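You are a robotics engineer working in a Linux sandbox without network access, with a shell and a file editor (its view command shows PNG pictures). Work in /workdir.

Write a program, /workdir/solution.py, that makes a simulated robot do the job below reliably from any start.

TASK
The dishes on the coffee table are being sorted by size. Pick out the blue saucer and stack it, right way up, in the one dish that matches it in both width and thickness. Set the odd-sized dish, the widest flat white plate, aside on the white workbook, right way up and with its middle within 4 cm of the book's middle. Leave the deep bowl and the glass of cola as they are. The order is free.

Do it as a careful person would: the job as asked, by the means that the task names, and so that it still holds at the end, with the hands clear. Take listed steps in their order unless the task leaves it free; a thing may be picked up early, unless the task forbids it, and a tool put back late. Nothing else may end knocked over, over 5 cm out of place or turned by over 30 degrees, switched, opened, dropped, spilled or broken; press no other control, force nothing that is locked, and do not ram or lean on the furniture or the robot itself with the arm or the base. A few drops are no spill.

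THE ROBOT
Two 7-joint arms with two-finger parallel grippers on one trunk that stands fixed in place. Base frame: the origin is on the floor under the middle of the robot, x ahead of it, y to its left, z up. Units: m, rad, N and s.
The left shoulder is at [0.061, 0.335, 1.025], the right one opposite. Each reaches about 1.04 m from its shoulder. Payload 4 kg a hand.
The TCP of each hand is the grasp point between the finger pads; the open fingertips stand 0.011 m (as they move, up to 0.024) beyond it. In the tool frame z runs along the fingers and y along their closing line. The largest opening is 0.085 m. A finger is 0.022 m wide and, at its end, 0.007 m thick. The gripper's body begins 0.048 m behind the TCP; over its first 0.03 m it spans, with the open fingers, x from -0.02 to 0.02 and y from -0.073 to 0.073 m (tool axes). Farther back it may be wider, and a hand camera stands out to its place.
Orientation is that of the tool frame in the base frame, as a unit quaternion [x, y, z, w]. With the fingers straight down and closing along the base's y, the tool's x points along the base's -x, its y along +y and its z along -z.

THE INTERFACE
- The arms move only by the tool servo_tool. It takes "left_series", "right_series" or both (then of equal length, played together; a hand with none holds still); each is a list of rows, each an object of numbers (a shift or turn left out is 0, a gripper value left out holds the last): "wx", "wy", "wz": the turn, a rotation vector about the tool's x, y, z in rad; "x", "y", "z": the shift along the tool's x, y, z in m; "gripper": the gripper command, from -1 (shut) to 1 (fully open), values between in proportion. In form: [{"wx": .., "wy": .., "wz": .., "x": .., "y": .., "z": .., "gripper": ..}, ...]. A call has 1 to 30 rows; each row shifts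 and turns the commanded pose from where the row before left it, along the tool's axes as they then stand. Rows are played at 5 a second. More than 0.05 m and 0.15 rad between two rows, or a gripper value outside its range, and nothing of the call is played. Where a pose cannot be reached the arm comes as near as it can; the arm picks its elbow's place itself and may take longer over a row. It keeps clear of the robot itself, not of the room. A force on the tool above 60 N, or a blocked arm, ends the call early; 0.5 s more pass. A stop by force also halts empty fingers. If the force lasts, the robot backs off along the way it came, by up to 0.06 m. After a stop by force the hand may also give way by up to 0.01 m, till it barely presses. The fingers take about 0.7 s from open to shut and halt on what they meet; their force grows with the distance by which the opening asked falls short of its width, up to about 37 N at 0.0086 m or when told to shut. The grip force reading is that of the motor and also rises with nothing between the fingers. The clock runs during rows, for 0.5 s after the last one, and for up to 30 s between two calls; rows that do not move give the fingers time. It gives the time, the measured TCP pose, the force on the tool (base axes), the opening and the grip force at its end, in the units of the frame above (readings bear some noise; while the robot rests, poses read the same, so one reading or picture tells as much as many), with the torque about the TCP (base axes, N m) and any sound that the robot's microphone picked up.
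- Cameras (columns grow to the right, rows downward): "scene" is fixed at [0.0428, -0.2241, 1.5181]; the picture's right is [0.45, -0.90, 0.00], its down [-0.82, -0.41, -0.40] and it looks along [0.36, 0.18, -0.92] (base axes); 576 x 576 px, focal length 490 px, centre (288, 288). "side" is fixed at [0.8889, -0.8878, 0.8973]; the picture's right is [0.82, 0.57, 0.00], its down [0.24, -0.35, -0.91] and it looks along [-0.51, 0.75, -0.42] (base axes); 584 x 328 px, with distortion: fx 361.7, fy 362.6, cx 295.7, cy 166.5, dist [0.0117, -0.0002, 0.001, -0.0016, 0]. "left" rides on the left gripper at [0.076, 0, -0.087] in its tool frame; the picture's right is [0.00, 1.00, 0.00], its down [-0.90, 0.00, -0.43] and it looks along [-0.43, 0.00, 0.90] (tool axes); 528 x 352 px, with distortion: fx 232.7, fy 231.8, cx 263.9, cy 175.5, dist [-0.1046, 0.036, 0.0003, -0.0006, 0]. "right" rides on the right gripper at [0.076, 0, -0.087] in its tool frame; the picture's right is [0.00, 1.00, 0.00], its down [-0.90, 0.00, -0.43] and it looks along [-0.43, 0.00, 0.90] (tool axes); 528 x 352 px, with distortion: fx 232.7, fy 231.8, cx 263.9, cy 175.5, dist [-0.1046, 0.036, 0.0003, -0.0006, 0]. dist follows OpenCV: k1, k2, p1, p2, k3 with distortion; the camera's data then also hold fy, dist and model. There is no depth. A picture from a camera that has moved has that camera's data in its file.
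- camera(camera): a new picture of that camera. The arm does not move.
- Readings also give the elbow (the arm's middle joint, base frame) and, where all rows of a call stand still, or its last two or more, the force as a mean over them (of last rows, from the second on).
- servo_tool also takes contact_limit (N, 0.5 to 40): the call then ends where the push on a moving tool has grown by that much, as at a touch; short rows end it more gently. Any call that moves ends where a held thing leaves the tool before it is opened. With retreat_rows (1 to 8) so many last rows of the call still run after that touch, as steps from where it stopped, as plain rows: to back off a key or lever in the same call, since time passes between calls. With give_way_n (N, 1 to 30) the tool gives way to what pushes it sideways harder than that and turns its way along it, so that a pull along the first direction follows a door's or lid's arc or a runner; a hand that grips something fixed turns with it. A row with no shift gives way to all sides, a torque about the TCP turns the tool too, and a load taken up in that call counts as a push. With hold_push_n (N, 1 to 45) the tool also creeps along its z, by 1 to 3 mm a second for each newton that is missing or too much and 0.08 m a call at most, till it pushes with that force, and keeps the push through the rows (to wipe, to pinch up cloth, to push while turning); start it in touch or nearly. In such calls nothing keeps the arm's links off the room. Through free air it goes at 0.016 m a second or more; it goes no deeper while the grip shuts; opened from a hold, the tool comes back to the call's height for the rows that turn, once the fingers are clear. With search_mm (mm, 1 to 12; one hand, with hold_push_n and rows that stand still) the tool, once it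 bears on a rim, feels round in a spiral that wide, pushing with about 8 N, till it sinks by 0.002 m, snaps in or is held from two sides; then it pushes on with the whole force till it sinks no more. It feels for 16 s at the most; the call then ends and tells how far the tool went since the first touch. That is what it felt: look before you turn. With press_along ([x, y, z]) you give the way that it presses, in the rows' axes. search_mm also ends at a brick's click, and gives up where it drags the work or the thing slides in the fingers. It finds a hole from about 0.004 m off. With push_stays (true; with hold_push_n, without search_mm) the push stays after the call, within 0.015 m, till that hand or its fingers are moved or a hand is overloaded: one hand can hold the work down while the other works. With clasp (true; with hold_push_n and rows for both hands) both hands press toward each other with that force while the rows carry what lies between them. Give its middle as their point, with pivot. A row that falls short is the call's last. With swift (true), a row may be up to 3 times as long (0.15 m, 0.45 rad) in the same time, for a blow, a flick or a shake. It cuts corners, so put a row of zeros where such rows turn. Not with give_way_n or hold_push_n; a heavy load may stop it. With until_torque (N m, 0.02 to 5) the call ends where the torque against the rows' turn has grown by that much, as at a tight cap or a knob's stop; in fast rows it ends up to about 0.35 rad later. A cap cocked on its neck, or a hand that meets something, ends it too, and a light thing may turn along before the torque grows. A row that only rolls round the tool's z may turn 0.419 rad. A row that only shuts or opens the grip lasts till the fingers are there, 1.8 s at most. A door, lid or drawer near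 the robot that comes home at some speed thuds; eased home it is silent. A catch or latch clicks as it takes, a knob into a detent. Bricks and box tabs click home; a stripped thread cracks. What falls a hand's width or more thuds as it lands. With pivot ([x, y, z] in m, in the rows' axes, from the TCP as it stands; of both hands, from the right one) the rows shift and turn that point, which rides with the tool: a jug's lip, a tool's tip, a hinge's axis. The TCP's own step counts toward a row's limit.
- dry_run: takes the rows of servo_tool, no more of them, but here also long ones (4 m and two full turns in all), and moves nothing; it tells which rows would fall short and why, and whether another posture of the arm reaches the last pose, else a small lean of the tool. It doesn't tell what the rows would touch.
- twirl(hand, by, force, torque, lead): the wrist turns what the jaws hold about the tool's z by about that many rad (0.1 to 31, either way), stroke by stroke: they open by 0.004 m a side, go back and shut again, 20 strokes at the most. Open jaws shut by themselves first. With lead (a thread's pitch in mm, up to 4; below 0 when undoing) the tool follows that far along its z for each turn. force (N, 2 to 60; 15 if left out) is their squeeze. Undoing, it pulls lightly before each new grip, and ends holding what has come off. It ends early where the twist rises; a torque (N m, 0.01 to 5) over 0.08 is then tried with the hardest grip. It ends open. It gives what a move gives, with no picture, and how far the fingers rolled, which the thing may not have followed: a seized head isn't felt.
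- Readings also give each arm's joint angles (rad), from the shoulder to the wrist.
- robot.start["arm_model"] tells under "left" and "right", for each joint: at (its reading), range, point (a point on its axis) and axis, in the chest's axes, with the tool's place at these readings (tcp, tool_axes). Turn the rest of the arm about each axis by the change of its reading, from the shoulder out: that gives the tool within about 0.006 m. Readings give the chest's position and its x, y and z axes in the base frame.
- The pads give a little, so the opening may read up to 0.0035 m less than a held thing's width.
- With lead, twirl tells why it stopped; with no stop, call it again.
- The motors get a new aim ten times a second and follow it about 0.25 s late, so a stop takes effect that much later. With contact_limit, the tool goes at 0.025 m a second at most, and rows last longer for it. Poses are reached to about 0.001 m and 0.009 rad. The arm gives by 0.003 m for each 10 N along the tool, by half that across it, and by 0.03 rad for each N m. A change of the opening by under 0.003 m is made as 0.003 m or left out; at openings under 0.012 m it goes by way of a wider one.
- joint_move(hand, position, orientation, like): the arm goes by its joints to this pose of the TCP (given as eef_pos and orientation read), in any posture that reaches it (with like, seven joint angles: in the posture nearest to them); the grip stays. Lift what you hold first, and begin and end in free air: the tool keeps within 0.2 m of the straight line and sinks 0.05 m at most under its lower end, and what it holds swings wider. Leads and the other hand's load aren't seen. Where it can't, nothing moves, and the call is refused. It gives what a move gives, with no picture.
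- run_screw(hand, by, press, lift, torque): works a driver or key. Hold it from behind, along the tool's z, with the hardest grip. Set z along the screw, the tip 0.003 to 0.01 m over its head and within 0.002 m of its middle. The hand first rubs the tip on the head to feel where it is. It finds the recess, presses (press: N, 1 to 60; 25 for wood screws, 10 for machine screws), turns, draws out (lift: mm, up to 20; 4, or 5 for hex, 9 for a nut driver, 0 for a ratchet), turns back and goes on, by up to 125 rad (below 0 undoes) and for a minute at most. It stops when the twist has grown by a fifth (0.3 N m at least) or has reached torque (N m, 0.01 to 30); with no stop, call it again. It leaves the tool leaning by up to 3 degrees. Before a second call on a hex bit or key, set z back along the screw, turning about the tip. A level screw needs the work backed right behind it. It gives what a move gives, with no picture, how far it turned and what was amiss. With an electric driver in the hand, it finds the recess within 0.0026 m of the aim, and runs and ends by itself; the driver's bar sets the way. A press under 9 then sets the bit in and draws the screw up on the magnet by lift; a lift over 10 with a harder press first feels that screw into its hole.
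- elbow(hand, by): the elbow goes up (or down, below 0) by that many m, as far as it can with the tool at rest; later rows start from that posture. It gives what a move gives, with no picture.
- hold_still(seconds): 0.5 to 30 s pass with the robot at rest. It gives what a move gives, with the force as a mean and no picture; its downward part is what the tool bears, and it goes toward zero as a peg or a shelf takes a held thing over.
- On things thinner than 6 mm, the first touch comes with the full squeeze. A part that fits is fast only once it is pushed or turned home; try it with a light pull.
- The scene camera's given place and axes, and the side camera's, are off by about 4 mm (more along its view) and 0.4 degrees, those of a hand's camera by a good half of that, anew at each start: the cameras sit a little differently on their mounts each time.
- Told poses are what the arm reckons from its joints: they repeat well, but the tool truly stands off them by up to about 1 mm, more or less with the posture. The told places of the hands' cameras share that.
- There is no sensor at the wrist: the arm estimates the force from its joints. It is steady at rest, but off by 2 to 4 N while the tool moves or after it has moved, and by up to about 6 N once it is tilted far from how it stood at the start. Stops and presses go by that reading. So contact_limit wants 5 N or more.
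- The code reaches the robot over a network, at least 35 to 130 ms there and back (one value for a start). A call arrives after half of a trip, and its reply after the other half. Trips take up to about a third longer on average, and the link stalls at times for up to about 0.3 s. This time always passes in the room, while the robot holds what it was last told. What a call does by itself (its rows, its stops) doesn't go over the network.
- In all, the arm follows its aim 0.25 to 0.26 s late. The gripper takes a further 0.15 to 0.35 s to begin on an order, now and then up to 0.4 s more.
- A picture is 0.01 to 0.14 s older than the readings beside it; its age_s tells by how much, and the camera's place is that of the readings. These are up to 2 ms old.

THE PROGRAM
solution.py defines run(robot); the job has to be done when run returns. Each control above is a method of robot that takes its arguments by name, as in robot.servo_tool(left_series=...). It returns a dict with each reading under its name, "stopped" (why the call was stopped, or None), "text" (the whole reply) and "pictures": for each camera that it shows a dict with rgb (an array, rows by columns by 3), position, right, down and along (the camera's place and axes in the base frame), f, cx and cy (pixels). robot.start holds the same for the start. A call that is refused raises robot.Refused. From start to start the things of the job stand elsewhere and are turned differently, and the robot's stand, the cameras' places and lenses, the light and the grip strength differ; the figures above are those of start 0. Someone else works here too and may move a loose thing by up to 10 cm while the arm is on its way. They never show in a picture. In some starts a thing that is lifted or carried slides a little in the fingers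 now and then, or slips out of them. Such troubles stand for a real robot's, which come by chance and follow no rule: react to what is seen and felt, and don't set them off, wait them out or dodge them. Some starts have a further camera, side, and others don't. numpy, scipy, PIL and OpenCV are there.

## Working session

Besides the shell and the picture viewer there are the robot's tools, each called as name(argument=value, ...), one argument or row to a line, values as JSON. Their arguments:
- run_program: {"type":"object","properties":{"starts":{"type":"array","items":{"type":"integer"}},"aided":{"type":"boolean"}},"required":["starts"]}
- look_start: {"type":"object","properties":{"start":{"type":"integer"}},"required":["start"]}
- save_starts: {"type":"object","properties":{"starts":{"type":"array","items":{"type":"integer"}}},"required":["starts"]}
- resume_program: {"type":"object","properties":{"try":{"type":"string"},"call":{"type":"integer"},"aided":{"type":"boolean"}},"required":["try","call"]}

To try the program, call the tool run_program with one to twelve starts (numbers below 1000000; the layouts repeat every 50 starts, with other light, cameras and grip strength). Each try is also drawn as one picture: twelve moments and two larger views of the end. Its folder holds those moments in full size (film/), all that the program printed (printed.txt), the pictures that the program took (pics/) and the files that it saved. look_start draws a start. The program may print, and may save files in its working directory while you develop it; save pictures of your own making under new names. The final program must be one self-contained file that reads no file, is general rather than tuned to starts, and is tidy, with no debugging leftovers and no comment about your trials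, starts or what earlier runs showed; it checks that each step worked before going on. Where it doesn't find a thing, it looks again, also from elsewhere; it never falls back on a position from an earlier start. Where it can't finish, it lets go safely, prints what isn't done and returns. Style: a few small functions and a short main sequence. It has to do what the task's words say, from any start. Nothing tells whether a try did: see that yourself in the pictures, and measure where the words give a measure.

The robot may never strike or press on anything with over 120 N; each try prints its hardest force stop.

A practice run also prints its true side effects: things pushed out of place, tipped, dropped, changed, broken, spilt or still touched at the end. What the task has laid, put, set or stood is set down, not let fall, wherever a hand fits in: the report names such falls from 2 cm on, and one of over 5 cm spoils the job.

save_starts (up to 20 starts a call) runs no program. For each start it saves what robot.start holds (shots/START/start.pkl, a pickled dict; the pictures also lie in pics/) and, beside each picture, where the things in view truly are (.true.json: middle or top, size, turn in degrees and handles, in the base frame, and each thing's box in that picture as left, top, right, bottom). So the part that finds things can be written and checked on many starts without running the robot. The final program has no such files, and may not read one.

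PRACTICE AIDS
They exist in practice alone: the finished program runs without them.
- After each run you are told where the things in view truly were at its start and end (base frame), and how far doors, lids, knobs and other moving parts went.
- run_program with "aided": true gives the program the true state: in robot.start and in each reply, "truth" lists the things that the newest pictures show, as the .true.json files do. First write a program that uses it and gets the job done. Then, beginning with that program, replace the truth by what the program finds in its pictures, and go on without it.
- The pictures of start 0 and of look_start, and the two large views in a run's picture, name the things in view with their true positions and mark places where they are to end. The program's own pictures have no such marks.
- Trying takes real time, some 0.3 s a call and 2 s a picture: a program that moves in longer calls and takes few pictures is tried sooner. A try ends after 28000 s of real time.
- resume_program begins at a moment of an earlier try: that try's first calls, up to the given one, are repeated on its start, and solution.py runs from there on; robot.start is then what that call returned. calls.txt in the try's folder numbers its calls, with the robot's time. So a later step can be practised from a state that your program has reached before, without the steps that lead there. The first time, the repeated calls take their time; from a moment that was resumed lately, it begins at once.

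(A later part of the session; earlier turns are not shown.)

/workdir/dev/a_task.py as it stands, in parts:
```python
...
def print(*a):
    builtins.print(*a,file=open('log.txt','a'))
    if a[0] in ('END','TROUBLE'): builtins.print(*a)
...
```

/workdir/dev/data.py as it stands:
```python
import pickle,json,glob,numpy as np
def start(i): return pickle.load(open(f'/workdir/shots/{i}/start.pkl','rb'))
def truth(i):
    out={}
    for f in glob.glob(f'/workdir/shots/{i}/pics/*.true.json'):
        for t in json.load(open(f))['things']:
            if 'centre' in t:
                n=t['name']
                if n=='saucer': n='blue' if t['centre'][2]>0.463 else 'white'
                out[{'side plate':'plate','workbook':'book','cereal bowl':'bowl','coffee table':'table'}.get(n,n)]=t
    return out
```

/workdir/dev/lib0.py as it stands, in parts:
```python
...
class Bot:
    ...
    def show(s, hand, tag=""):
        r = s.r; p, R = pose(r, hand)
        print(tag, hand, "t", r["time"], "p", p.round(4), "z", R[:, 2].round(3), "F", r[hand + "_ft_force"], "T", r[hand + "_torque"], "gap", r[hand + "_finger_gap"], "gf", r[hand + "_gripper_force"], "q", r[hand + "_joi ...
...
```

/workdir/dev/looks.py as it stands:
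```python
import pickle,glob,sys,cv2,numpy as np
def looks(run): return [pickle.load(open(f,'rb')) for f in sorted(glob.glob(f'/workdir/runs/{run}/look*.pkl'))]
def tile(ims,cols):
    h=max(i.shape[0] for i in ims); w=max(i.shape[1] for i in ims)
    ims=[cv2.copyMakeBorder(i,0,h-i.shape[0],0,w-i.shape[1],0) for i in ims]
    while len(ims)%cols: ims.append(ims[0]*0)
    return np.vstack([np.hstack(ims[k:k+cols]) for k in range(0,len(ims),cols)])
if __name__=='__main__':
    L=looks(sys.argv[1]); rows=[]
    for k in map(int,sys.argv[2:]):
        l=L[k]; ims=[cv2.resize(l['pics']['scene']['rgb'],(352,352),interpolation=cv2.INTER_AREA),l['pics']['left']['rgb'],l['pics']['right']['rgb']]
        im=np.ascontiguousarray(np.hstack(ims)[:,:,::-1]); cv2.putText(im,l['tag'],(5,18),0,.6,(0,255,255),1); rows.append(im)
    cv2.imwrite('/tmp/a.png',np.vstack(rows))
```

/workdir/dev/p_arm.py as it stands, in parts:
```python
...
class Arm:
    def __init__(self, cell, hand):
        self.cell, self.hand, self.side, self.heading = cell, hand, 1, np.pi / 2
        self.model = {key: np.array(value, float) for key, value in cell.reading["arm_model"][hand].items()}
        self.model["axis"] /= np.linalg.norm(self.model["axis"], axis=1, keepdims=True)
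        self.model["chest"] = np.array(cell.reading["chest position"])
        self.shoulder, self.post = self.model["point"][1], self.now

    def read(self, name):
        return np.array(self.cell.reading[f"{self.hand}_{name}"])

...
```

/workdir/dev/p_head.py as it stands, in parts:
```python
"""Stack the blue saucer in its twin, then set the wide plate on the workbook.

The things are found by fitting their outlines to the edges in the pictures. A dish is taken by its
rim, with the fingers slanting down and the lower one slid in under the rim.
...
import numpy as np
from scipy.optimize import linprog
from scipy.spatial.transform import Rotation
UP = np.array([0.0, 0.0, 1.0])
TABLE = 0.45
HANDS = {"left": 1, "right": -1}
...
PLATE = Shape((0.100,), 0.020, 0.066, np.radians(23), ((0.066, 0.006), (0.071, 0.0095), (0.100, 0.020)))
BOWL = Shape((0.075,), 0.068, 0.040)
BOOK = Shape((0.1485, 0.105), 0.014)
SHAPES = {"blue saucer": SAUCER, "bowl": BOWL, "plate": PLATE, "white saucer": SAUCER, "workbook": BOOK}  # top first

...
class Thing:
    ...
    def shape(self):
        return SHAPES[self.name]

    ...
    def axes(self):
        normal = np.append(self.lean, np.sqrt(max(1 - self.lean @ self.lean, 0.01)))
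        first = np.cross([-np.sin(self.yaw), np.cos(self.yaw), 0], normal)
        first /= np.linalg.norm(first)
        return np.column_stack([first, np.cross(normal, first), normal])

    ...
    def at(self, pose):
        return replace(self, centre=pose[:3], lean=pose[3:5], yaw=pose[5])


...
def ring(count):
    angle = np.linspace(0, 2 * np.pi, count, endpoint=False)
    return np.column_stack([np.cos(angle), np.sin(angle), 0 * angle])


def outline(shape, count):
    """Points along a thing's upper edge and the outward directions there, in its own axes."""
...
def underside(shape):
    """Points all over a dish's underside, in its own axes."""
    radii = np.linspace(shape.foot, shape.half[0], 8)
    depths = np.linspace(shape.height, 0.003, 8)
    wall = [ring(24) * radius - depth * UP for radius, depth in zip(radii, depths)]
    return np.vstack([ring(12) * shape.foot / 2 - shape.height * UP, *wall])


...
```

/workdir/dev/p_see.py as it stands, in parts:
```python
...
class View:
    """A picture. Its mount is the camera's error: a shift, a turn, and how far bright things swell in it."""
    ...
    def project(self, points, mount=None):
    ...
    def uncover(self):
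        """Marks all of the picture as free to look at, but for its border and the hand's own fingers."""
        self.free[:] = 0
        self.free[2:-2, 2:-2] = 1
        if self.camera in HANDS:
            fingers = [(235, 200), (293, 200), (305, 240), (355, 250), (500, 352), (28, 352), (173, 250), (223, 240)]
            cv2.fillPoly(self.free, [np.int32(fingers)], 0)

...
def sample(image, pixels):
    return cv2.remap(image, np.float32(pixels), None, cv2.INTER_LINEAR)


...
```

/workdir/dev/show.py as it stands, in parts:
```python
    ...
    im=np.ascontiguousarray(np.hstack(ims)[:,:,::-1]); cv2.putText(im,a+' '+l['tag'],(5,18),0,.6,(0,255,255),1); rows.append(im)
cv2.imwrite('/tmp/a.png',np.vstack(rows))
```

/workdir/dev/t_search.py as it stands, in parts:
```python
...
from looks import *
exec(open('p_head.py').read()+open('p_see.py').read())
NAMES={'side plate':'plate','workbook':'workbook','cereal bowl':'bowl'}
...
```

```bash
cd /workdir/dev; cat > t_col.py <<'E'
from data import *; from looks import tile
import cv2
exec(open('p_head.py').read()+open('p_see.py').read())
IDS=[*range(30),*range(50,80),*range(100,130)]
rows=[];ims=[]
for i in IDS:
    st=start(i); T=truth(i); r={}
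    for c in ('scene','left','right'):
        v=View(c,st['pictures'][c],np.zeros(7)); v.uncover()
        rgb=cv2.GaussianBlur(np.float32(v.picture['rgb']),(0,0),1)
        green=rgb[...,1]-rgb[...,[0,2]].max(2)
        for n,rad,dz in (('blue',.07,.01),('white',.07,.01),('book',.09,.007),('bowl',.1,.034)):
            if n not in T: continue
            g=np.stack(np.meshgrid(*[np.arange(-.12,.12,.002)]*2,[0],indexing='ij'),-1)[:,:,0]
            px=v.project(g+T[n]['centre']+[0,0,dz]); m=np.linalg.norm(g,axis=2)<rad
            if sample(v.free,px)[m].mean()<.9: continue
            r.setdefault(n,[]).append((np.percentile(sample(green if n=='bowl' else v.blue,px)[m],98 if n=='bowl' else 85),c,sample(np.uint8(rgb),px)))
    rows.append((i,r))
for n,rev in (('blue',False),('white',True),('book',True),('bowl',False)):
    L=sorted([(max(x[0] for x in r[n]),i,r[n]) for i,r in rows if n in r],key=lambda t:t[0],reverse=rev)
    print(n,[(i,[round(x[0]) for x in l]) for _,i,l in L[:14]])
    for _,i,l in L[:10]:
        im=np.ascontiguousarray(max(l,key=lambda x:x[0])[2][:,:,::-1]); cv2.putText(im,str(i),(2,12),0,.45,(0,255,255)); ims.append(im)
cv2.imwrite('/tmp/a.png',tile(ims,10))
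print([ (i,np.round(np.array(truth(i)['plate']['centre'])-truth(i%50)['plate']['centre'],3).tolist()) for i in IDS[30:36]], sum('side' in start(i)['pictures'] for i in IDS))
E
python t_col.py
```

```text
blue [(119, [35]), (75, [44]), (69, [46]), (53, [47, 48]), (61, [48, 40, 44]), (52, [37, 52]), (23, [52, 46, 54]), (2, [43, 56]), (105, [58, 56, 55]), (63, [50, 60, 52]), (60, [62, 57]), (25, [62]), (16, [57, 52, 62]), (19, [62])]
white [(27, [25, 25]), (109, [25, 24]), (62, [4, 22]), (126, [16, 21]), (129, [19]), (72, [12, 17]), (124, [13, 17]), (11, [11, 15]), (113, [9, 14]), (69, [14]), (73, [13, 2, 14]), (24, [13, 5]), (108, [13, -7]), (26, [8, 12])]
book [(5, [33, 21]), (27, [33, 27]), (109, [30]), (72, [29, 30]), (8, [14, 28]), (11, [27]), (129, [26]), (22, [25, 17]), (108, [25, 7]), (77, [24]), (69, [24]), (73, [24]), (19, [8, 24]), (24, [24, -4])]
bowl [(112, [-6]), (53, [1]), (23, [1]), (66, [1]), (119, [0, 1]), (13, [3]), (14, [3]), (69, [3]), (27, [4]), (128, [4]), (118, [4]), (75, [4]), (15, [5]), (64, [5])]
[(50, [0.0, 0.0, 0.0]), (51, [0.0, 0.0, 0.0]), (52, [0.0, 0.0, 0.0]), (53, [0.0, 0.0, 0.0]), (54, [0.0, 0.0, 0.0]), (55, [0.0, 0.0, 0.0])] 90
```

View /tmp/a.png

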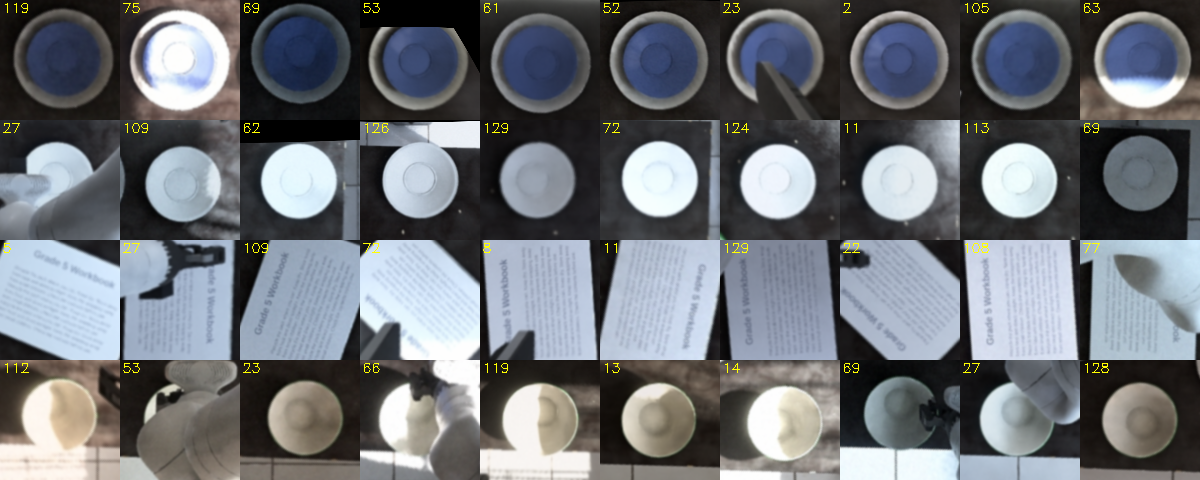

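```bash
cd /workdir/dev; cat > p_see.py <<'E'


# ---------------------------------------------------------------- seeing

CELL = 0.004                # grid of the search
RIM = 0.0025                # thickness of a dish's rim
CAMERAS = {"scene": 1.7, "left": 1, "right": 1}                         # how far each may be off, in units of:
MOUNT = np.array([0.002, 0.002, 0.003, 0.004, 0.004, 0.004, 0.3])       # shift, turn, swell of bright things (px)
FINGERS = np.int32([(235, 200), (293, 200), (305, 240), (355, 250), (500, 352), (28, 352), (173, 250), (223, 240)])


class View:
    """A picture, with the known error of its camera's mount."""

    def __init__(self, camera, picture, mount):
        self.camera, self.picture, self.mount = camera, picture, mount
        self.place = np.array(picture["position"])
        self.axes = np.array([picture["right"], picture["down"], picture["along"]])
        rgb = cv2.GaussianBlur(np.asarray(picture["rgb"], np.float32), (0, 0), 0.7)
        self.white = rgb.min(2)
        lit = rgb[(self.white > np.median(self.white)) & (rgb.max(2) < 245)]
        cast = np.median(lit / lit.mean(1, keepdims=True), axis=0) if len(lit) else np.ones(3, np.float32)
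        rgb = np.minimum(rgb / cast, 255 / cast.max())
        self.blue = rgb[..., 2] - rgb[..., :2].mean(2)
        self.free = np.zeros_like(self.white)

    def channel(self, thing):
        """A picture in which the thing is brighter than what is around it."""
        return 1.5 * self.blue + 0.25 * self.white if thing.name == "blue saucer" else self.white

    def project(self, points, mount=None):
        mount = self.mount if mount is None else mount
        local = ((points - self.place) @ self.axes.T - mount[:3]) @ Rotation.from_rotvec(mount[3:6]).as_matrix()
        x, y = np.moveaxis(local[..., :2] / np.maximum(local[..., 2:], 0.01), -1, 0)
        k1, k2, p1, p2, k3 = self.picture.get("dist", np.zeros(5))
        r = np.minimum(x * x + y * y, 9)
        scale = 1 + r * (k1 + r * (k2 + r * k3)) + 2 * (p1 * y + p2 * x)
        focal = self.picture["f"], self.picture.get("fy", self.picture["f"])
        pixels = np.stack([x * scale + p2 * r, y * scale + p1 * r], -1) * focal
        return np.where(local[..., 2:] > 0.01, pixels + (self.picture["cx"], self.picture["cy"]) - 0.5, -1e4)

    def uncover(self):
        """Marks the picture as free to look at, but for its border and the hand's own fingers."""
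        self.free[2:-2, 2:-2] = 1
        if self.camera in HANDS:
            cv2.fillPoly(self.free, [FINGERS], 0)

    def cover(self, thing):
        """Marks what a dish hides."""
        if thing.shape is not BOOK:
            points = np.vstack([outline(thing.shape, 48)[0], underside(thing.shape)])
            pixels = self.project(thing.centre + points @ thing.axes.T)
            if np.abs(pixels).max() < 3000:
                hull = cv2.convexHull(np.int32(np.round(pixels)))
                cv2.fillConvexPoly(self.free, hull, 0)
                cv2.polylines(self.free, [hull], True, 0, 4)


def sample(image, pixels):
    return cv2.remap(image, np.float32(pixels), None, cv2.INTER_LINEAR)


def matches(view, thing, grid, yaws):
    """How well the thing's outline matches the picture's edges, at each place on the grid and each yaw."""
    pixels = view.project(grid)
    slope = np.array(np.gradient(cv2.GaussianBlur(sample(view.channel(thing), pixels), (0, 0), 0.6)))
    slope /= np.sqrt((slope ** 2).sum(0) + 25)
    facing = -np.tensordot(np.float32(ring(36)[:, :2]), slope, 1)
    facing *= facing * facing
    if thing.shape is PLATE:
        facing = np.maximum(facing, -0.6 * facing) - 0.1 * (slope ** 2).sum(0)
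    facing = np.pad((facing - 0.25) * cv2.erode(sample(view.free, pixels), None), ((0, 0), (50, 50), (50, 50)))
    points, outward = outline(thing.shape, 36)
    scores = np.zeros((len(yaws), *grid.shape[:2]), np.float32)
    for score, yaw in zip(scores, yaws):
        turn = Rotation.from_rotvec(yaw * UP).apply
        for (x, y, _), (dx, dy, _) in zip(np.int32(np.round(turn(points) / CELL)) + 50, turn(outward)):
            score += facing[round(np.arctan2(dy, dx) / np.radians(10)) % 36, x:x + len(grid), y:y + grid.shape[1]] / 36
        score[:] = cv2.GaussianBlur(cv2.dilate(np.maximum(score, 0), None), (0, 0), 0.7)
    if thing.name == "blue saucer":
        tint = np.clip(sample(view.blue / (view.white + 40), pixels) * 12 - 1, 0, 1)
        scores *= np.minimum(0.1 + 4 * cv2.blur(tint, (31, 31)), 1)
    return scores


def search(views, thing, reach):
    """Places around the thing, in its plane, with the best yaw at each and how well the pictures bear it out."""
    spans = np.add(reach, np.linalg.norm(thing.shape.half))
    offsets = np.stack(np.meshgrid(*[np.arange(-span, span, CELL) for span in spans], indexing="ij"), -1)
    grid = thing.centre + offsets @ replace(thing, yaw=0).axes[:, :2].T
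    yaws = np.radians(np.arange(0, 180, 3) if thing.shape is BOOK else [0])
    scores = sum(matches(view, thing, grid, yaws) for view in views)
    inside = (np.abs(offsets) <= reach).all(-1)
    return grid[inside], yaws[scores.argmax(0)[inside]], scores.max(0)[inside]
E
cat > truthset.py <<'E'
from looks import *
import data
exec(open('p_head.py').read())
NAMES={'side plate':'plate','workbook':'workbook','cereal bowl':'bowl'}
SH={'blue':'blue saucer','white':'white saucer','plate':'plate','book':'workbook','bowl':'bowl'}
def mk(n,t): return Thing(n,np.array(t['centre'])+[0,0,SHAPES[n].height/2],yaw=np.radians(t['yaw']) if n=='workbook' else 0,score=t.get('tilt',0))
def dataset(pats=('009','010','011')):
    for run in sorted(r.split('/')[-1] for p in pats for r in glob.glob(f'/workdir/runs/{p}_*')):
        i=int(run.split('start')[1]); T={SH[n]:mk(SH[n],t) for n,t in data.truth(i%50).items() if n in SH}
        L=looks(run)
        for l in L:
            fresh=set(); tr=l['reading']['truth']
            S=[t for t in tr if t['name']=='saucer' and 'centre' in t]
            for t in tr:
                if 'centre' in t and t['name'] in NAMES: n=NAMES[t['name']]; T[n]=mk(n,t); fresh.add(n)
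            for t in S:
                n='white saucer' if abs(t['centre'][2]-.46)<.0015 and np.linalg.norm(np.array(t['centre'][:2])-T['white saucer'].centre[:2])<.11 else 'blue saucer'
                T[n]=mk(n,t); fresh.add(n)
            l['T']={n:t for n,t in T.items() if n in fresh or n not in ('blue saucer','plate')}
        yield run,L
E
cat > t_search.py <<'E'
import sys,time
from truthset import *
exec(open('p_see.py').read())
for run,L in dataset():
    for k,l in enumerate(L):
        if l['tag']!=sys.argv[1]: continue
        T=l['T']; t0=time.time()
        views=[View(c,p,np.zeros(7)) for c,p in l['pics'].items()]
        for v in views: v.uncover()
        out=f'{run:12} {k:2}'; done=[]
        for ns in (['blue saucer'],['plate'],['bowl','white saucer'],['bowl','white saucer'],['workbook']):
            R=[]
            for n in ns:
                if n in done: continue
                th=Thing(n,np.array([.55,0,TABLE+SHAPES[n].height+(.006 if n in('blue saucer','plate') else 0)]))
                R.append((th,*search(views,th,(.4,.8))))
            th,P,Y,S=max(R,key=lambda r:r[3].max()); n=th.name; done.append(n)
            if n in T:
                d=np.linalg.norm(P[:,:2]-T[n].centre[:2],axis=1); a=S[d<.015].max(); b=max([S[d>.04].max()]+[r[3][d.argmin()] for r in []])
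                out+=f" | {n[:4]} {a:.2f} {b:.2f}{'!' if b>.6*a else ' '}"
            else: out+=f" | {n[:4]} {S.max():.2f} ?    "
            i=S.argmax(); th=replace(th,centre=P[i],yaw=Y[i])
            for v in views: v.cover(th)
        print(out,f'{time.time()-t0:.1f}s')
E
python t_search.py survey
```

```text
009_start0    1 | blue 1.93 0.12  | plat 1.76 0.15  | bowl 1.60 0.76  | whit 1.56 0.22  | work 1.49 0.48  1.3s
009_start0    5 | blue 1.41 0.01  | plat 1.81 0.16  | bowl 1.59 0.22  | whit 0.03 0.23! | work 1.48 0.48  1.1s
009_start0    9 | blue 1.41 0.01  | plat 0.68 0.15  | bowl 1.60 0.22  | whit 0.02 0.37! | work 0.98 0.42  1.1s
009_start1    1 | blue 2.08 0.15  | plat 1.87 0.18  | bowl 2.12 0.71  | whit 1.77 0.32  | work 1.45 0.47  1.1s
009_start1    5 | blue 1.71 0.02  | plat 1.88 0.18  | bowl 2.12 0.26  | whit 0.09 0.30! | work 1.45 0.47  1.1s
009_start1    9 | blue 0.99 0.02  | plat 0.87 0.12  | bowl 1.26 0.26  | whit 0.07 0.33! | work 1.10 0.43  1.1s
010_start2    1 | blue 1.93 0.08  | plat 1.80 0.47  | bowl 0.60 1.13! | whit 0.04 0.32! | work 1.51 0.60  1.0s
010_start2    5 | blue 0.49 0.01  | plat 1.86 0.21  | bowl 0.62 0.41! | whit 0.16 0.30! | work 1.52 0.60  1.0s
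010_start2    9 | blue 0.37 0.01  | plat 0.72 0.20  | bowl 0.63 0.40! | whit 0.20 0.51! | work 0.93 0.45  1.0s
010_start3    1 | blue 1.60 0.24  | plat 1.65 0.21  | whit 1.39 0.56  | bowl 1.01 0.22  | work 1.20 0.54  1.0s
010_start3    5 | blue 1.23 0.08  | plat 1.70 0.13  | bowl 1.01 0.21  | whit 0.19 0.20! | work 1.17 0.54  1.1s
010_start3    9 | blue 1.15 0.13  | plat 0.57 0.12  | bowl 1.01 0.32  | whit 0.19 0.32! | work 0.65 0.55! 1.0s
010_start4    1 | blue 1.99 0.11  | plat 1.71 0.17  | bowl 1.39 0.87! | whit 1.34 0.23  | work 1.64 0.73  1.0s
010_start4    5 | blue 1.28 0.02  | plat 1.81 0.16  | bowl 1.38 0.31  | whit 0.03 0.24! | work 1.64 0.72  0.9s
010_start4    9 | blue 0.70 0.01  | plat 0.97 0.23  | bowl 1.12 0.29  | whit 0.00 0.38! | work 1.16 0.53  1.1s
010_start5    1 | blue 2.03 0.15  | plat 1.68 0.25  | bowl 1.88 0.96  | whit 1.44 0.29  | work 1.61 0.56  1.1s
010_start5    5 | blue 0.91 0.02  | plat 1.74 0.25  | bowl 1.88 0.27  | whit 0.17 0.30! | work 1.59 0.55  1.0s
010_start5    9 | blue 0.95 0.04  | plat 0.82 0.25  | bowl 1.90 0.27  | whit 0.17 0.39! | work 1.06 0.50  1.0s
010_start6    1 | blue 2.02 0.18  | plat 1.73 0.17  | bowl 1.71 0.95  | whit 1.46 0.16  | work 1.55 0.51  1.0s
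010_start6    5 | blue 1.42 0.02  | plat 1.79 0.17  | bowl 1.72 0.26  | whit 0.01 0.16! | work 1.52 0.49  0.9s
010_start6    9 | blue 0.71 0.02  | plat 0.91 0.17  | bowl 0.86 0.36  | whit 0.01 0.46! | work 1.23 0.50  1.0s
010_start7    1 | blue 1.80 0.19  | plat 1.75 0.25  | bowl 1.72 1.06! | whit 1.41 0.16  | work 1.40 0.49  0.9s
010_start7    5 | blue 1.26 0.02  | plat 1.78 0.16  | bowl 1.72 0.16  | whit 0.09 0.17! | work 1.39 0.49  1.0s
010_start7    9 | blue 1.25 0.02  | plat 0.65 0.17  | bowl 1.71 0.22  | whit 0.08 0.33! | work 0.86 0.47  1.0s
010_start8    1 | blue 2.07 0.19  | plat 1.86 0.15  | bowl 1.58 0.83  | whit 1.43 0.23  | work 1.51 0.57  1.1s
010_start8    5 | blue 1.41 0.02  | plat 1.89 0.16  | bowl 1.56 0.32  | whit 0.06 0.20! | work 1.51 0.59  1.1s
010_start8    9 | blue 1.39 0.02  | plat 0.55 0.15  | bowl 1.55 0.32  | whit 0.07 0.34! | work 0.99 0.50  1.0s
010_start9    1 | blue 2.04 0.20  | plat 1.76 0.22  | whit 1.62 0.39  | bowl 1.60 0.15  | work 1.47 0.58  1.0s
010_start9    5 | blue 1.74 0.03  | plat 1.80 0.14  | bowl 1.62 0.15  | whit 0.11 0.22! | work 1.11 0.59  1.0s
010_start9    9 | blue 1.71 0.03  | plat 0.40 0.15  | bowl 1.61 0.20  | whit 0.12 0.44! | work 0.93 0.40  1.0s
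011_start10   1 | blue 1.98 0.15  | plat 1.85 0.18  | bowl 1.52 0.70  | whit 1.46 0.12  | work 1.64 0.59  1.1s
011_start10   6 | blue 1.42 0.02  | plat 1.88 0.19  | bowl 1.50 0.18  | whit 0.08 0.12! | work 1.64 0.60  1.1s
011_start10  10 | blue 1.42 0.02  | plat 0.61 0.19  | bowl 1.49 0.25  | whit 0.05 0.43! | work 0.98 0.42  1.0s
011_start11   1 | blue 2.01 0.15  | plat 1.76 0.15  | bowl 1.94 1.02  | whit 1.47 0.21  | work 1.55 0.47  1.0s
011_start11   5 | blue 1.45 0.03  | plat 1.82 0.13  | bowl 1.96 0.20  | whit 0.01 0.21! | work 1.19 0.47  0.9s
011_start11   9 | blue 1.45 0.03  | plat 0.84 0.12  | bowl 1.96 0.20  | whit 0.02 0.36! | work 1.04 0.38  1.0s
011_start12   1 | blue 1.24 0.13  | plat 1.57 0.24  | whit 1.43 0.30  | bowl 1.33 0.16  | work 1.71 0.60  1.0s
011_start12   5 | blue 1.27 0.08  | plat 1.59 0.22  | bowl 1.30 0.16  | whit 0.06 0.24! | work 1.72 0.54  1.0s
011_start12   9 | blue 1.14 0.03  | plat 0.73 0.23  | bowl 1.33 0.24  | whit 0.07 0.44! | work 1.05 0.54  1.0s
011_start13   1 | blue 1.58 0.14  | plat 1.68 0.27  | whit 1.60 0.68  | bowl 1.50 0.22  | work 1.50 0.54  1.0s
011_start13   5 | blue 1.19 0.04  | plat 1.66 0.18  | bowl 1.52 0.22  | whit 0.06 0.20! | work 1.49 0.53  1.0s
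011_start13   9 | blue 0.94 0.06  | plat 0.65 0.18  | bowl 1.55 0.22  | whit 0.08 0.35! | work 0.96 0.44  1.0s
011_start14   1 | blue 1.87 0.13  | plat 1.53 0.29  | whit 1.57 0.55  | bowl 1.18 0.23  | work 1.48 0.57  1.1s
011_start14   5 | blue 1.51 0.03  | plat 1.59 0.26  | bowl 1.19 0.23  | whit 0.22 0.25! | work 1.48 0.57  1.1s
011_start14   9 | blue 1.50 0.04  | plat 0.77 0.26  | bowl 1.19 0.22  | whit 0.22 0.39! | work 0.86 0.56! 1.1s
011_start15   1 | blue 2.00 0.15  | plat 1.75 0.31  | whit 1.66 0.42  | bowl 1.43 0.18  | work 1.60 0.58  1.2s
011_start15   5 | blue 1.53 0.07  | plat 1.78 0.30  | bowl 1.44 0.18  | whit 0.06 0.20! | work 1.16 0.49  1.1s
011_start15   9 | blue 1.50 0.07  | plat 0.37 0.34! | bowl 1.44 0.19  | whit 0.10 0.43! | work 1.00 0.41  1.1s
011_start16   1 | blue 1.66 0.10  | plat 1.43 0.18  | whit 1.29 0.26  | bowl 0.95 0.25  | work 1.30 0.44  1.1s
011_start16   5 | blue 1.28 0.02  | plat 1.50 0.17  | bowl 0.95 0.24  | whit 0.14 0.25! | work 1.29 0.44  1.0s
011_start16   9 | blue 1.29 0.04  | plat 0.61 0.18  | bowl 0.94 0.26  | whit 0.14 0.36! | work 0.80 0.36  0.9s
011_start17   1 | blue 1.59 0.22  | plat 1.24 0.23  | whit 1.44 0.41  | bowl 0.84 0.28  | work 1.34 0.54  1.0s
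011_start17   5 | blue 1.29 0.02  | plat 1.34 0.19  | bowl 0.84 0.30  | whit 0.10 0.42! | work 1.00 0.48  1.0s
011_start17   9 | blue 1.07 0.02  | plat 0.46 0.19  | bowl 0.85 0.25  | whit 0.11 0.47! | work 0.75 0.51! 0.9s
011_start18   1 | blue 2.05 0.19  | plat 1.89 0.18  | bowl 1.42 0.43  | whit 0.94 0.27  | work 1.53 0.55  1.0s
011_start18   5 | blue 0.77 0.04  | plat 1.90 0.18  | bowl 1.41 0.20  | whit 0.03 0.25! | work 1.16 0.45  1.0s
011_start18   9 | blue 0.83 0.04  | plat 0.82 0.18  | bowl 1.42 0.21  | whit 0.03 0.41! | work 1.01 0.44  1.1s
011_start19   1 | blue 2.00 0.23  | plat 1.76 0.29  | whit 1.14 0.28  | bowl 0.69 0.21  | work 1.40 0.58  1.1s
011_start19   4 | blue 0.01 0.09! | plat 1.77 0.29  | whit 1.13 0.28  | bowl 0.68 0.23  | work 1.02 0.58  1.1s
011_start19   7 | blue 0.95 0.08  | plat 1.80 0.29  | whit 1.13 0.28  | bowl 0.68 0.21  | work 1.20 0.57  1.1s
011_start19  11 | blue 0.95 0.08  | plat 1.80 0.28  | whit 1.13 0.27  | bowl 0.68 0.22  | work 1.20 0.57  1.1s
011_start19  15 | blue 0.00 0.08! | plat 1.82 0.18  | bowl 0.68 0.22  | whit 0.17 0.32! | work 0.80 0.58! 1.1s
011_start19  18 | blue 1.51 0.08  | plat 1.79 0.28  | whit 1.14 0.27  | bowl 0.68 0.22  | work 1.09 0.56  1.1s
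011_start20   1 | blue 2.05 0.20  | plat 1.67 0.27  | bowl 1.44 0.57  | whit 1.00 0.27  | work 1.64 0.48  1.1s
011_start20   5 | blue 0.93 0.12  | plat 1.71 0.29  | bowl 1.44 0.21  | whit 0.00 0.27! | work 1.64 0.48  1.1s
011_start20   9 | blue 0.95 0.14  | plat 0.81 0.28  | bowl 1.46 0.21  | whit 0.04 0.37! | work 1.07 0.49  1.1s
011_start21   1 | blue 1.46 0.12  | plat 1.49 0.25  | whit 1.32 0.30  | bowl 0.79 0.18  | work 1.16 0.38  1.1s
011_start21   5 | blue 1.19 0.03  | plat 1.54 0.25  | bowl 0.79 0.18  | whit 0.11 0.22! | work 1.21 0.38  1.0s
011_start21   9 | blue 1.13 0.03  | plat 0.74 0.23  | bowl 0.86 0.24  | whit 0.10 0.27! | work 0.85 0.38  1.1s
```

```bash
cd /workdir/dev; cat > p_fit.py <<'E'


def silhouette(view, thing):
    """Points of the thing's outline in this view, points just beside them along it, and which of them show."""
    shape, axes = thing.shape, thing.axes
    points, outward = outline(shape, 64)
    towards = (view.place - thing.centre) @ axes - points
    towards /= np.linalg.norm(towards, axis=1, keepdims=True)
    near = (towards * outward).sum(1)
    points[:, 2] -= (near > 0) * (0 if shape is BOWL else shape.height if shape is BOOK else RIM)
    shows = (towards[:, 2] > 0.05) & (near * np.tan(shape.wall) < towards[:, 2] - 0.03)
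    return points, points + 0.001 * np.cross(UP, outward), shows


def edges(view, thing, pixels, normals, reach):
    """How far out along each normal the thing's edge lies in the picture (px), and how clear it is (0 to 1)."""
    steps = np.linspace(-1, 1, 41)
    line = pixels[:, None] + (reach[:, None] * steps)[..., None] * normals[:, None]
    image, tangents = view.channel(thing), normals[:, ::-1] * (1, -1)
    across, along = (sample(image, line - way[:, None]) - sample(image, line + way[:, None]) for way in (normals, tangents))
    if thing.shape is PLATE:
        across = np.maximum(across, -0.6 * across)
    strength = across ** 3 / (across ** 2 + 4 * along ** 2 + 1) * (sample(view.free, line) > 0.9)
    best = (strength * (1 - 0.6 * steps ** 2)).argmax(1)
    for _ in range(5):
        best = np.clip(best, 1, 39)
        best += np.take_along_axis(strength, best[:, None] + [-1, 0, 1], 1).argmax(1) - 1
    peak = strength[np.arange(len(best)), best]
    return reach * steps[best], np.clip(peak / 12 - 0.25, 0, 1) * (np.abs(steps[best]) < 0.97)


def fit(views, things, slack, mounts, doubt):
    """Fits the things, each within its slack, and the cameras' mounts to the edges. Gives things, mounts, doubt."""
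    count = 6 * len(things)
    prior = np.concatenate([*(thing.pose for thing in things), mounts])
    stiffness = block_diag(np.diag(np.concatenate(slack) ** -2.0), np.linalg.inv(doubt))
    state = np.concatenate([prior[:count], *(view.mount for view in views)])
    for reach in (0.012, 0.008, 0.005, 0.003, 0.002):
        things = [thing.at(pose) for thing, pose in zip(things, state[:count].reshape(-1, 6))]
        gains, misses, weights = [], [], []
        for v, view in enumerate(views):
            view.mount = state[count + 7 * v:][:7]
            view.uncover()
            for t, thing in enumerate(things):
                gain, miss, weight = residuals(view, thing, reach)
                gains.append(np.zeros((len(gain), len(state))))
                gains[-1][:, 6 * t:6 * t + 6], gains[-1][:, count + 7 * v:count + 7 * v + 7] = gain[:, :6], gain[:, 6:]
                misses.append(miss)
                weights.append(weight)
                view.cover(thing)
        gain, miss, weight, step = np.vstack(gains), np.concatenate(misses), np.concatenate(weights), 0 * state
        for width in np.geomspace(400 * reach, max(100 * reach, 0.7), 6):
            trust = weight / (1 + ((miss - gain @ step) / width) ** 2) / 1.5 ** 2
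            normal = gain.T @ (trust[:, None] * gain) + stiffness
            step = np.linalg.solve(normal, gain.T @ (trust * miss) + stiffness @ (prior - state))
        state = state + step
    agree = (weight * (np.abs(miss - gain @ step) < 1.2)).reshape(len(views), len(things), -1).mean(2)
    global AGREE; AGREE=agree
    things = [replace(thing.at(pose), score=score)
              for thing, pose, score in zip(things, state[:count].reshape(-1, 6), agree.sum(0))]
    return things, state[count:], np.linalg.inv(normal)[count:, count:]


def residuals(view, thing, reach):
    """For each point of the outline: how it moves with the thing's pose and the mount, its miss, and its weight."""
    points, beside, shows = silhouette(view, thing)

    def image(change, points=points):
        moved = thing.at(thing.pose + change[:6])
        return view.project(moved.centre + points @ moved.axes.T, view.mount + change[6:])

    pixels = image(np.zeros(13))
    tangents = image(np.zeros(13), beside) - pixels
    normals = tangents[:, ::-1] * (-1, 1) / (np.linalg.norm(tangents, axis=1, keepdims=True) + 1e-9)
    gain = np.column_stack([((image(change) - pixels) * normals).sum(1) / 1e-5 for change in 1e-5 * np.eye(13)])
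    gain[:, 12] = thing.name != "blue saucer"
    miss, weight = edges(view, thing, pixels, normals, np.maximum(reach * np.linalg.norm(gain[:, :3], axis=1), 2.5))
    return np.clip(gain, -1e4, 1e4), miss - gain[:, 12] * view.mount[6], weight * shows
E
sed -i 's/^from scipy.optimize import linprog/from scipy.linalg import block_diag\nfrom scipy.optimize import linprog/' p_head.py
cat > t_fit0.py <<'E'
import sys,time
from truthset import *
exec(open('p_see.py').read()+open('p_fit.py').read())
np.set_printoptions(linewidth=200,suppress=True,precision=2)
D0=np.diag(np.concatenate([MOUNT*k for k in CAMERAS.values()])**2)
RES={}
for run,L in dataset():
    l=L[1]; T=l['T']; t0=time.time()
    views=[View(c,l['pics'][c],np.zeros(7)) for c in CAMERAS]
    th=[T[n] for n in SHAPES]
    out,m,d=fit(views,th,[np.array([5e-4,5e-4,1e-4,1e-3,1e-3,.01])]*5,np.zeros(21),D0)
    print(f'{run:12}',(m.reshape(3,7)*[1e3,1e3,1e3,57,57,57,1]).round(1).tolist(),np.array([t.score for t in out]),f'{time.time()-t0:.2f}')
    for v in views:
        v.uncover()
        for t in out:
            g,miss,w=residuals(v,t,.002); k=w>.9
            RES.setdefault((v.camera=='scene',t.name),[]).append((miss/np.linalg.norm(g[:,:2],axis=1).clip(1))[k]*1e3); v.cover(t)
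for k in sorted(RES): r=np.concatenate(RES[k]); print(k,len(r),np.percentile(r,[10,50,90]))
E
python t_fit0.py
```

```text
009_start0   [[-1.2, 2.9, -7.0, -0.4, 0.0, 0.0, 0.0], [-0.1, -2.3, 0.6, 0.2, 0.0, -0.0, -0.1], [0.5, -0.6, -1.2, 0.0, 0.0, -0.0, -0.1]] [3.   2.77 3.   2.2  2.21] 0.29
009_start1   [[-1.2, -0.6, -0.9, 0.1, 0.1, -0.2, 0.1], [0.4, -1.3, -0.7, -0.0, -0.0, 0.1, -0.1], [0.8, -0.2, 1.1, -0.1, 0.0, 0.1, -0.1]] [2.98 2.99 3.   2.39 2.17] 0.29
010_start2   [[0.1, 0.0, 2.8, -0.1, 0.2, -0.0, -0.0], [2.0, -1.8, 3.0, 0.1, 0.2, 0.3, 0.2], [-1.4, -0.0, 0.4, 0.1, -0.1, -0.1, -0.2]] [3.   1.98 3.   1.78 2.17] 0.30
010_start3   [[-1.7, -0.6, -0.9, 0.2, -0.3, -0.0, -0.1], [-0.6, -0.4, -1.0, -0.2, -0.0, -0.0, -0.1], [-1.1, -1.1, 6.0, 0.1, -0.1, 0.1, -0.1]] [2.75 2.63 2.97 2.   2.03] 0.30
010_start4   [[-0.9, -0.6, -3.6, -0.1, -0.2, -0.1, 0.1], [1.1, -0.2, 0.8, -0.1, 0.0, -0.1, 0.1], [1.0, -1.5, -0.1, 0.0, 0.2, -0.2, -0.1]] [3.   2.2  3.   1.88 2.31] 0.27
010_start5   [[-1.1, 0.5, 1.3, -0.0, -0.2, -0.1, 0.2], [1.4, -0.7, -2.4, -0.1, -0.1, 0.0, -0.0], [0.2, 1.8, 1.0, -0.1, 0.1, -0.1, -0.1]] [3.   2.88 2.94 2.   2.39] 0.29
010_start6   [[-2.6, 1.7, 2.4, -0.2, -0.1, -0.0, 0.0], [-0.1, -1.4, -3.1, 0.1, -0.1, 0.2, 0.2], [0.3, -0.8, -0.7, 0.2, 0.1, 0.1, -0.1]] [2.97 2.56 3.   2.   2.36] 0.30
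010_start7   [[-0.9, 0.7, -7.7, -0.2, 0.0, 0.1, 0.1], [0.9, -2.2, -1.8, 0.1, -0.1, 0.2, -0.1], [0.1, 0.1, 1.9, -0.0, 0.1, 0.1, -0.1]] [2.86 2.82 2.97 2.   2.2 ] 0.28
010_start8   [[-0.8, -0.1, 1.4, -0.2, 0.1, -0.6, -0.0], [-0.6, -0.1, 0.8, -0.1, -0.1, 0.0, 0.2], [-1.1, -0.6, 2.2, 0.1, 0.0, -0.1, -0.1]] [3.  2.7 3.  2.  2.2] 0.28
010_start9   [[-2.4, 0.3, 0.2, -0.3, -0.2, -0.0, 0.1], [-0.4, -0.7, 1.6, -0.1, 0.0, 0.3, 0.1], [-1.0, 0.4, -0.7, -0.1, -0.1, 0.2, 0.0]] [2.98 2.88 2.86 2.36 2.29] 0.29
011_start10  [[-0.5, 0.6, -3.6, -0.1, 0.2, -0.2, -0.0], [-0.6, 1.0, 2.4, -0.2, -0.1, 0.1, 0.2], [-1.0, -1.3, 0.3, 0.2, 0.1, -0.1, -0.0]] [2.98 2.21 3.   2.   2.42] 0.27
011_start11  [[-0.4, -0.6, 0.1, 0.0, -0.1, 0.2, -0.0], [0.4, -3.5, -0.5, 0.2, 0.0, 0.1, 0.0], [0.6, 1.7, -0.2, -0.2, 0.1, 0.2, 0.0]] [3.   2.94 3.   2.11 2.23] 0.28
011_start12  [[-0.7, -0.6, 2.1, 0.1, -0.0, 0.2, 0.0], [-0.4, -2.2, 0.8, 0.2, -0.0, 0.1, 0.1], [-1.2, -0.0, -1.1, 0.1, -0.0, 0.2, -0.1]] [1.85 2.61 2.65 2.   2.52] 0.28
011_start13  [[-0.5, -0.2, -4.7, 0.0, 0.1, 0.0, -0.1], [0.5, -1.7, 0.2, 0.0, -0.1, 0.2, 0.0], [-1.2, -0.6, 2.5, -0.0, -0.1, -0.0, -0.2]] [2.43 2.65 2.83 2.25 2.14] 0.28
011_start14  [[-2.2, 0.7, -2.7, 0.1, -0.4, -0.1, -0.1], [0.7, -0.9, 0.3, -0.0, 0.1, 0.1, 0.0], [-0.0, -0.7, -1.5, 0.0, 0.1, -0.2, -0.0]] [2.98 2.22 2.95 2.31 2.36] 0.27
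011_start15  [[-1.3, -0.8, -2.3, -0.1, -0.2, -0.3, -0.2], [1.9, 0.5, -3.0, -0.1, 0.0, 0.2, 0.2], [0.7, -0.2, 4.8, -0.0, -0.0, -0.1, -0.1]] [2.95 2.63 2.86 2.27 2.39] 0.27
011_start16  [[1.3, -0.6, -0.2, 0.3, 0.4, 0.3, -0.0], [0.8, -0.2, 1.1, -0.0, 0.2, 0.1, -0.1], [0.8, -0.7, 1.7, 0.2, 0.2, 0.1, -0.0]] [3.   2.5  3.   2.   2.27] 0.28
011_start17  [[1.4, 1.2, -1.9, -0.2, 0.2, -0.1, 0.2], [0.7, -0.6, 0.6, 0.0, -0.0, 0.2, 0.2], [0.3, -0.0, -1.9, 0.1, 0.3, -0.0, 0.0]] [2.63 2.21 2.62 2.   2.02] 0.28
011_start18  [[0.5, -0.5, -3.7, -0.1, 0.2, 0.1, -0.1], [2.0, -1.5, -2.0, 0.0, 0.1, 0.2, 0.2], [-1.6, -1.0, -0.2, 0.1, -0.0, -0.1, 0.0]] [3.   2.54 3.   1.51 2.22] 0.29
011_start19  [[0.2, -0.7, 2.5, 0.3, -0.3, -0.4, -0.0], [0.2, -0.9, 2.1, -0.1, 0.0, 0.1, 0.0], [0.7, -0.3, 1.9, 0.2, 0.1, 0.3, 0.2]] [3.   2.1  3.   1.75 2.11] 0.28
011_start20  [[0.0, -1.5, -0.9, 0.1, 0.0, 0.1, 0.1], [0.6, -1.7, -0.3, 0.1, -0.1, 0.1, 0.2], [0.0, -0.1, -0.0, 0.1, 0.2, -0.2, -0.1]] [2.95 2.69 2.94 1.49 2.39] 0.27
011_start21  [[-1.0, -0.3, -1.3, 0.2, -0.3, -0.1, 0.1], [-0.6, 0.6, 0.5, -0.2, -0.2, 0.2, 0.0], [1.4, -1.5, 2.3, 0.1, 0.0, -0.0, 0.0]] [2.3  2.19 2.77 2.   2.04] 0.27
(False, 'blue saucer') 2690 [-1.72 -0.65  0.2 ]
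(False, 'bowl') 2241 [-0.98 -0.06  1.07]
(False, 'plate') 2715 [-0.76 -0.06  0.74]
(False, 'white saucer') 1510 [-0.69  0.05  0.67]
(False, 'workbook') 1834 [-0.87  0.1   0.88]
(True, 'blue saucer') 1377 [-1.44 -0.52  0.26]
(True, 'bowl') 1333 [-1.02 -0.36  0.36]
(True, 'plate') 1408 [-0.44  0.23  0.97]
(True, 'white saucer') 1322 [-0.77  0.04  0.76]
(True, 'workbook') 1370 [-0.8   0.13  0.78]
```

```bash
cd /workdir/dev; cat > t_dbg.py <<'E'
from truthset import *
exec(open('p_see.py').read()+open('p_fit.py').read())
def draw(views,things,scale=2,reach=.002):
    ims=[]
    for v in views:
        im=cv2.resize(np.ascontiguousarray(v.picture['rgb'][:,:,::-1]),None,fx=scale,fy=scale,interpolation=cv2.INTER_CUBIC); v.uncover()
        for t in things:
            g,miss,w=residuals(v,t,reach); P=v.project(t.centre+silhouette(v,t)[0]@t.axes.T)
            for p,m,k in zip(P,miss,w):
                if np.abs(p).max()<2000: cv2.circle(im,tuple(np.int32((p+.5)*scale)),1,(0,255,0) if k>.5 and abs(m)<1.2 else (0,200,255) if k>.5 else (0,0,255),-1)
            v.cover(t)
        ims.append(im)
    return ims
if __name__=='__main__':
  for run,L in dataset(['010']):
    if run!='010_start2': continue
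    l=L[1]; T=l['T']
    views=[View(c,l['pics'][c],np.zeros(7)) for c in CAMERAS]
    for v in views:
        v.uncover()
        for n in ('bowl','white saucer'):
            P,Y,S=search([v],T[n],(.03,.03)); print(v.camera,n,S.max(),P[S.argmax()]-T[n].centre)
    ims=draw(views,[T[n] for n in SHAPES])
    cv2.imwrite('/tmp/a.png',tile([ims[0][200:900],ims[1],ims[2]],2))
E
python t_dbg.py
```

```text
scene bowl 0.24135311 [0.003 0.007 0.   ]
scene white saucer 0.6162163 [0.003 0.007 0.   ]
left bowl 0.20754346 [ 0.007 -0.005  0.   ]
left white saucer 0.56422657 [ 0.003 -0.005  0.   ]
right bowl 0.20534542 [0.003 0.007 0.   ]
right white saucer 0.0 [-0.029 -0.029  0.   ]
```

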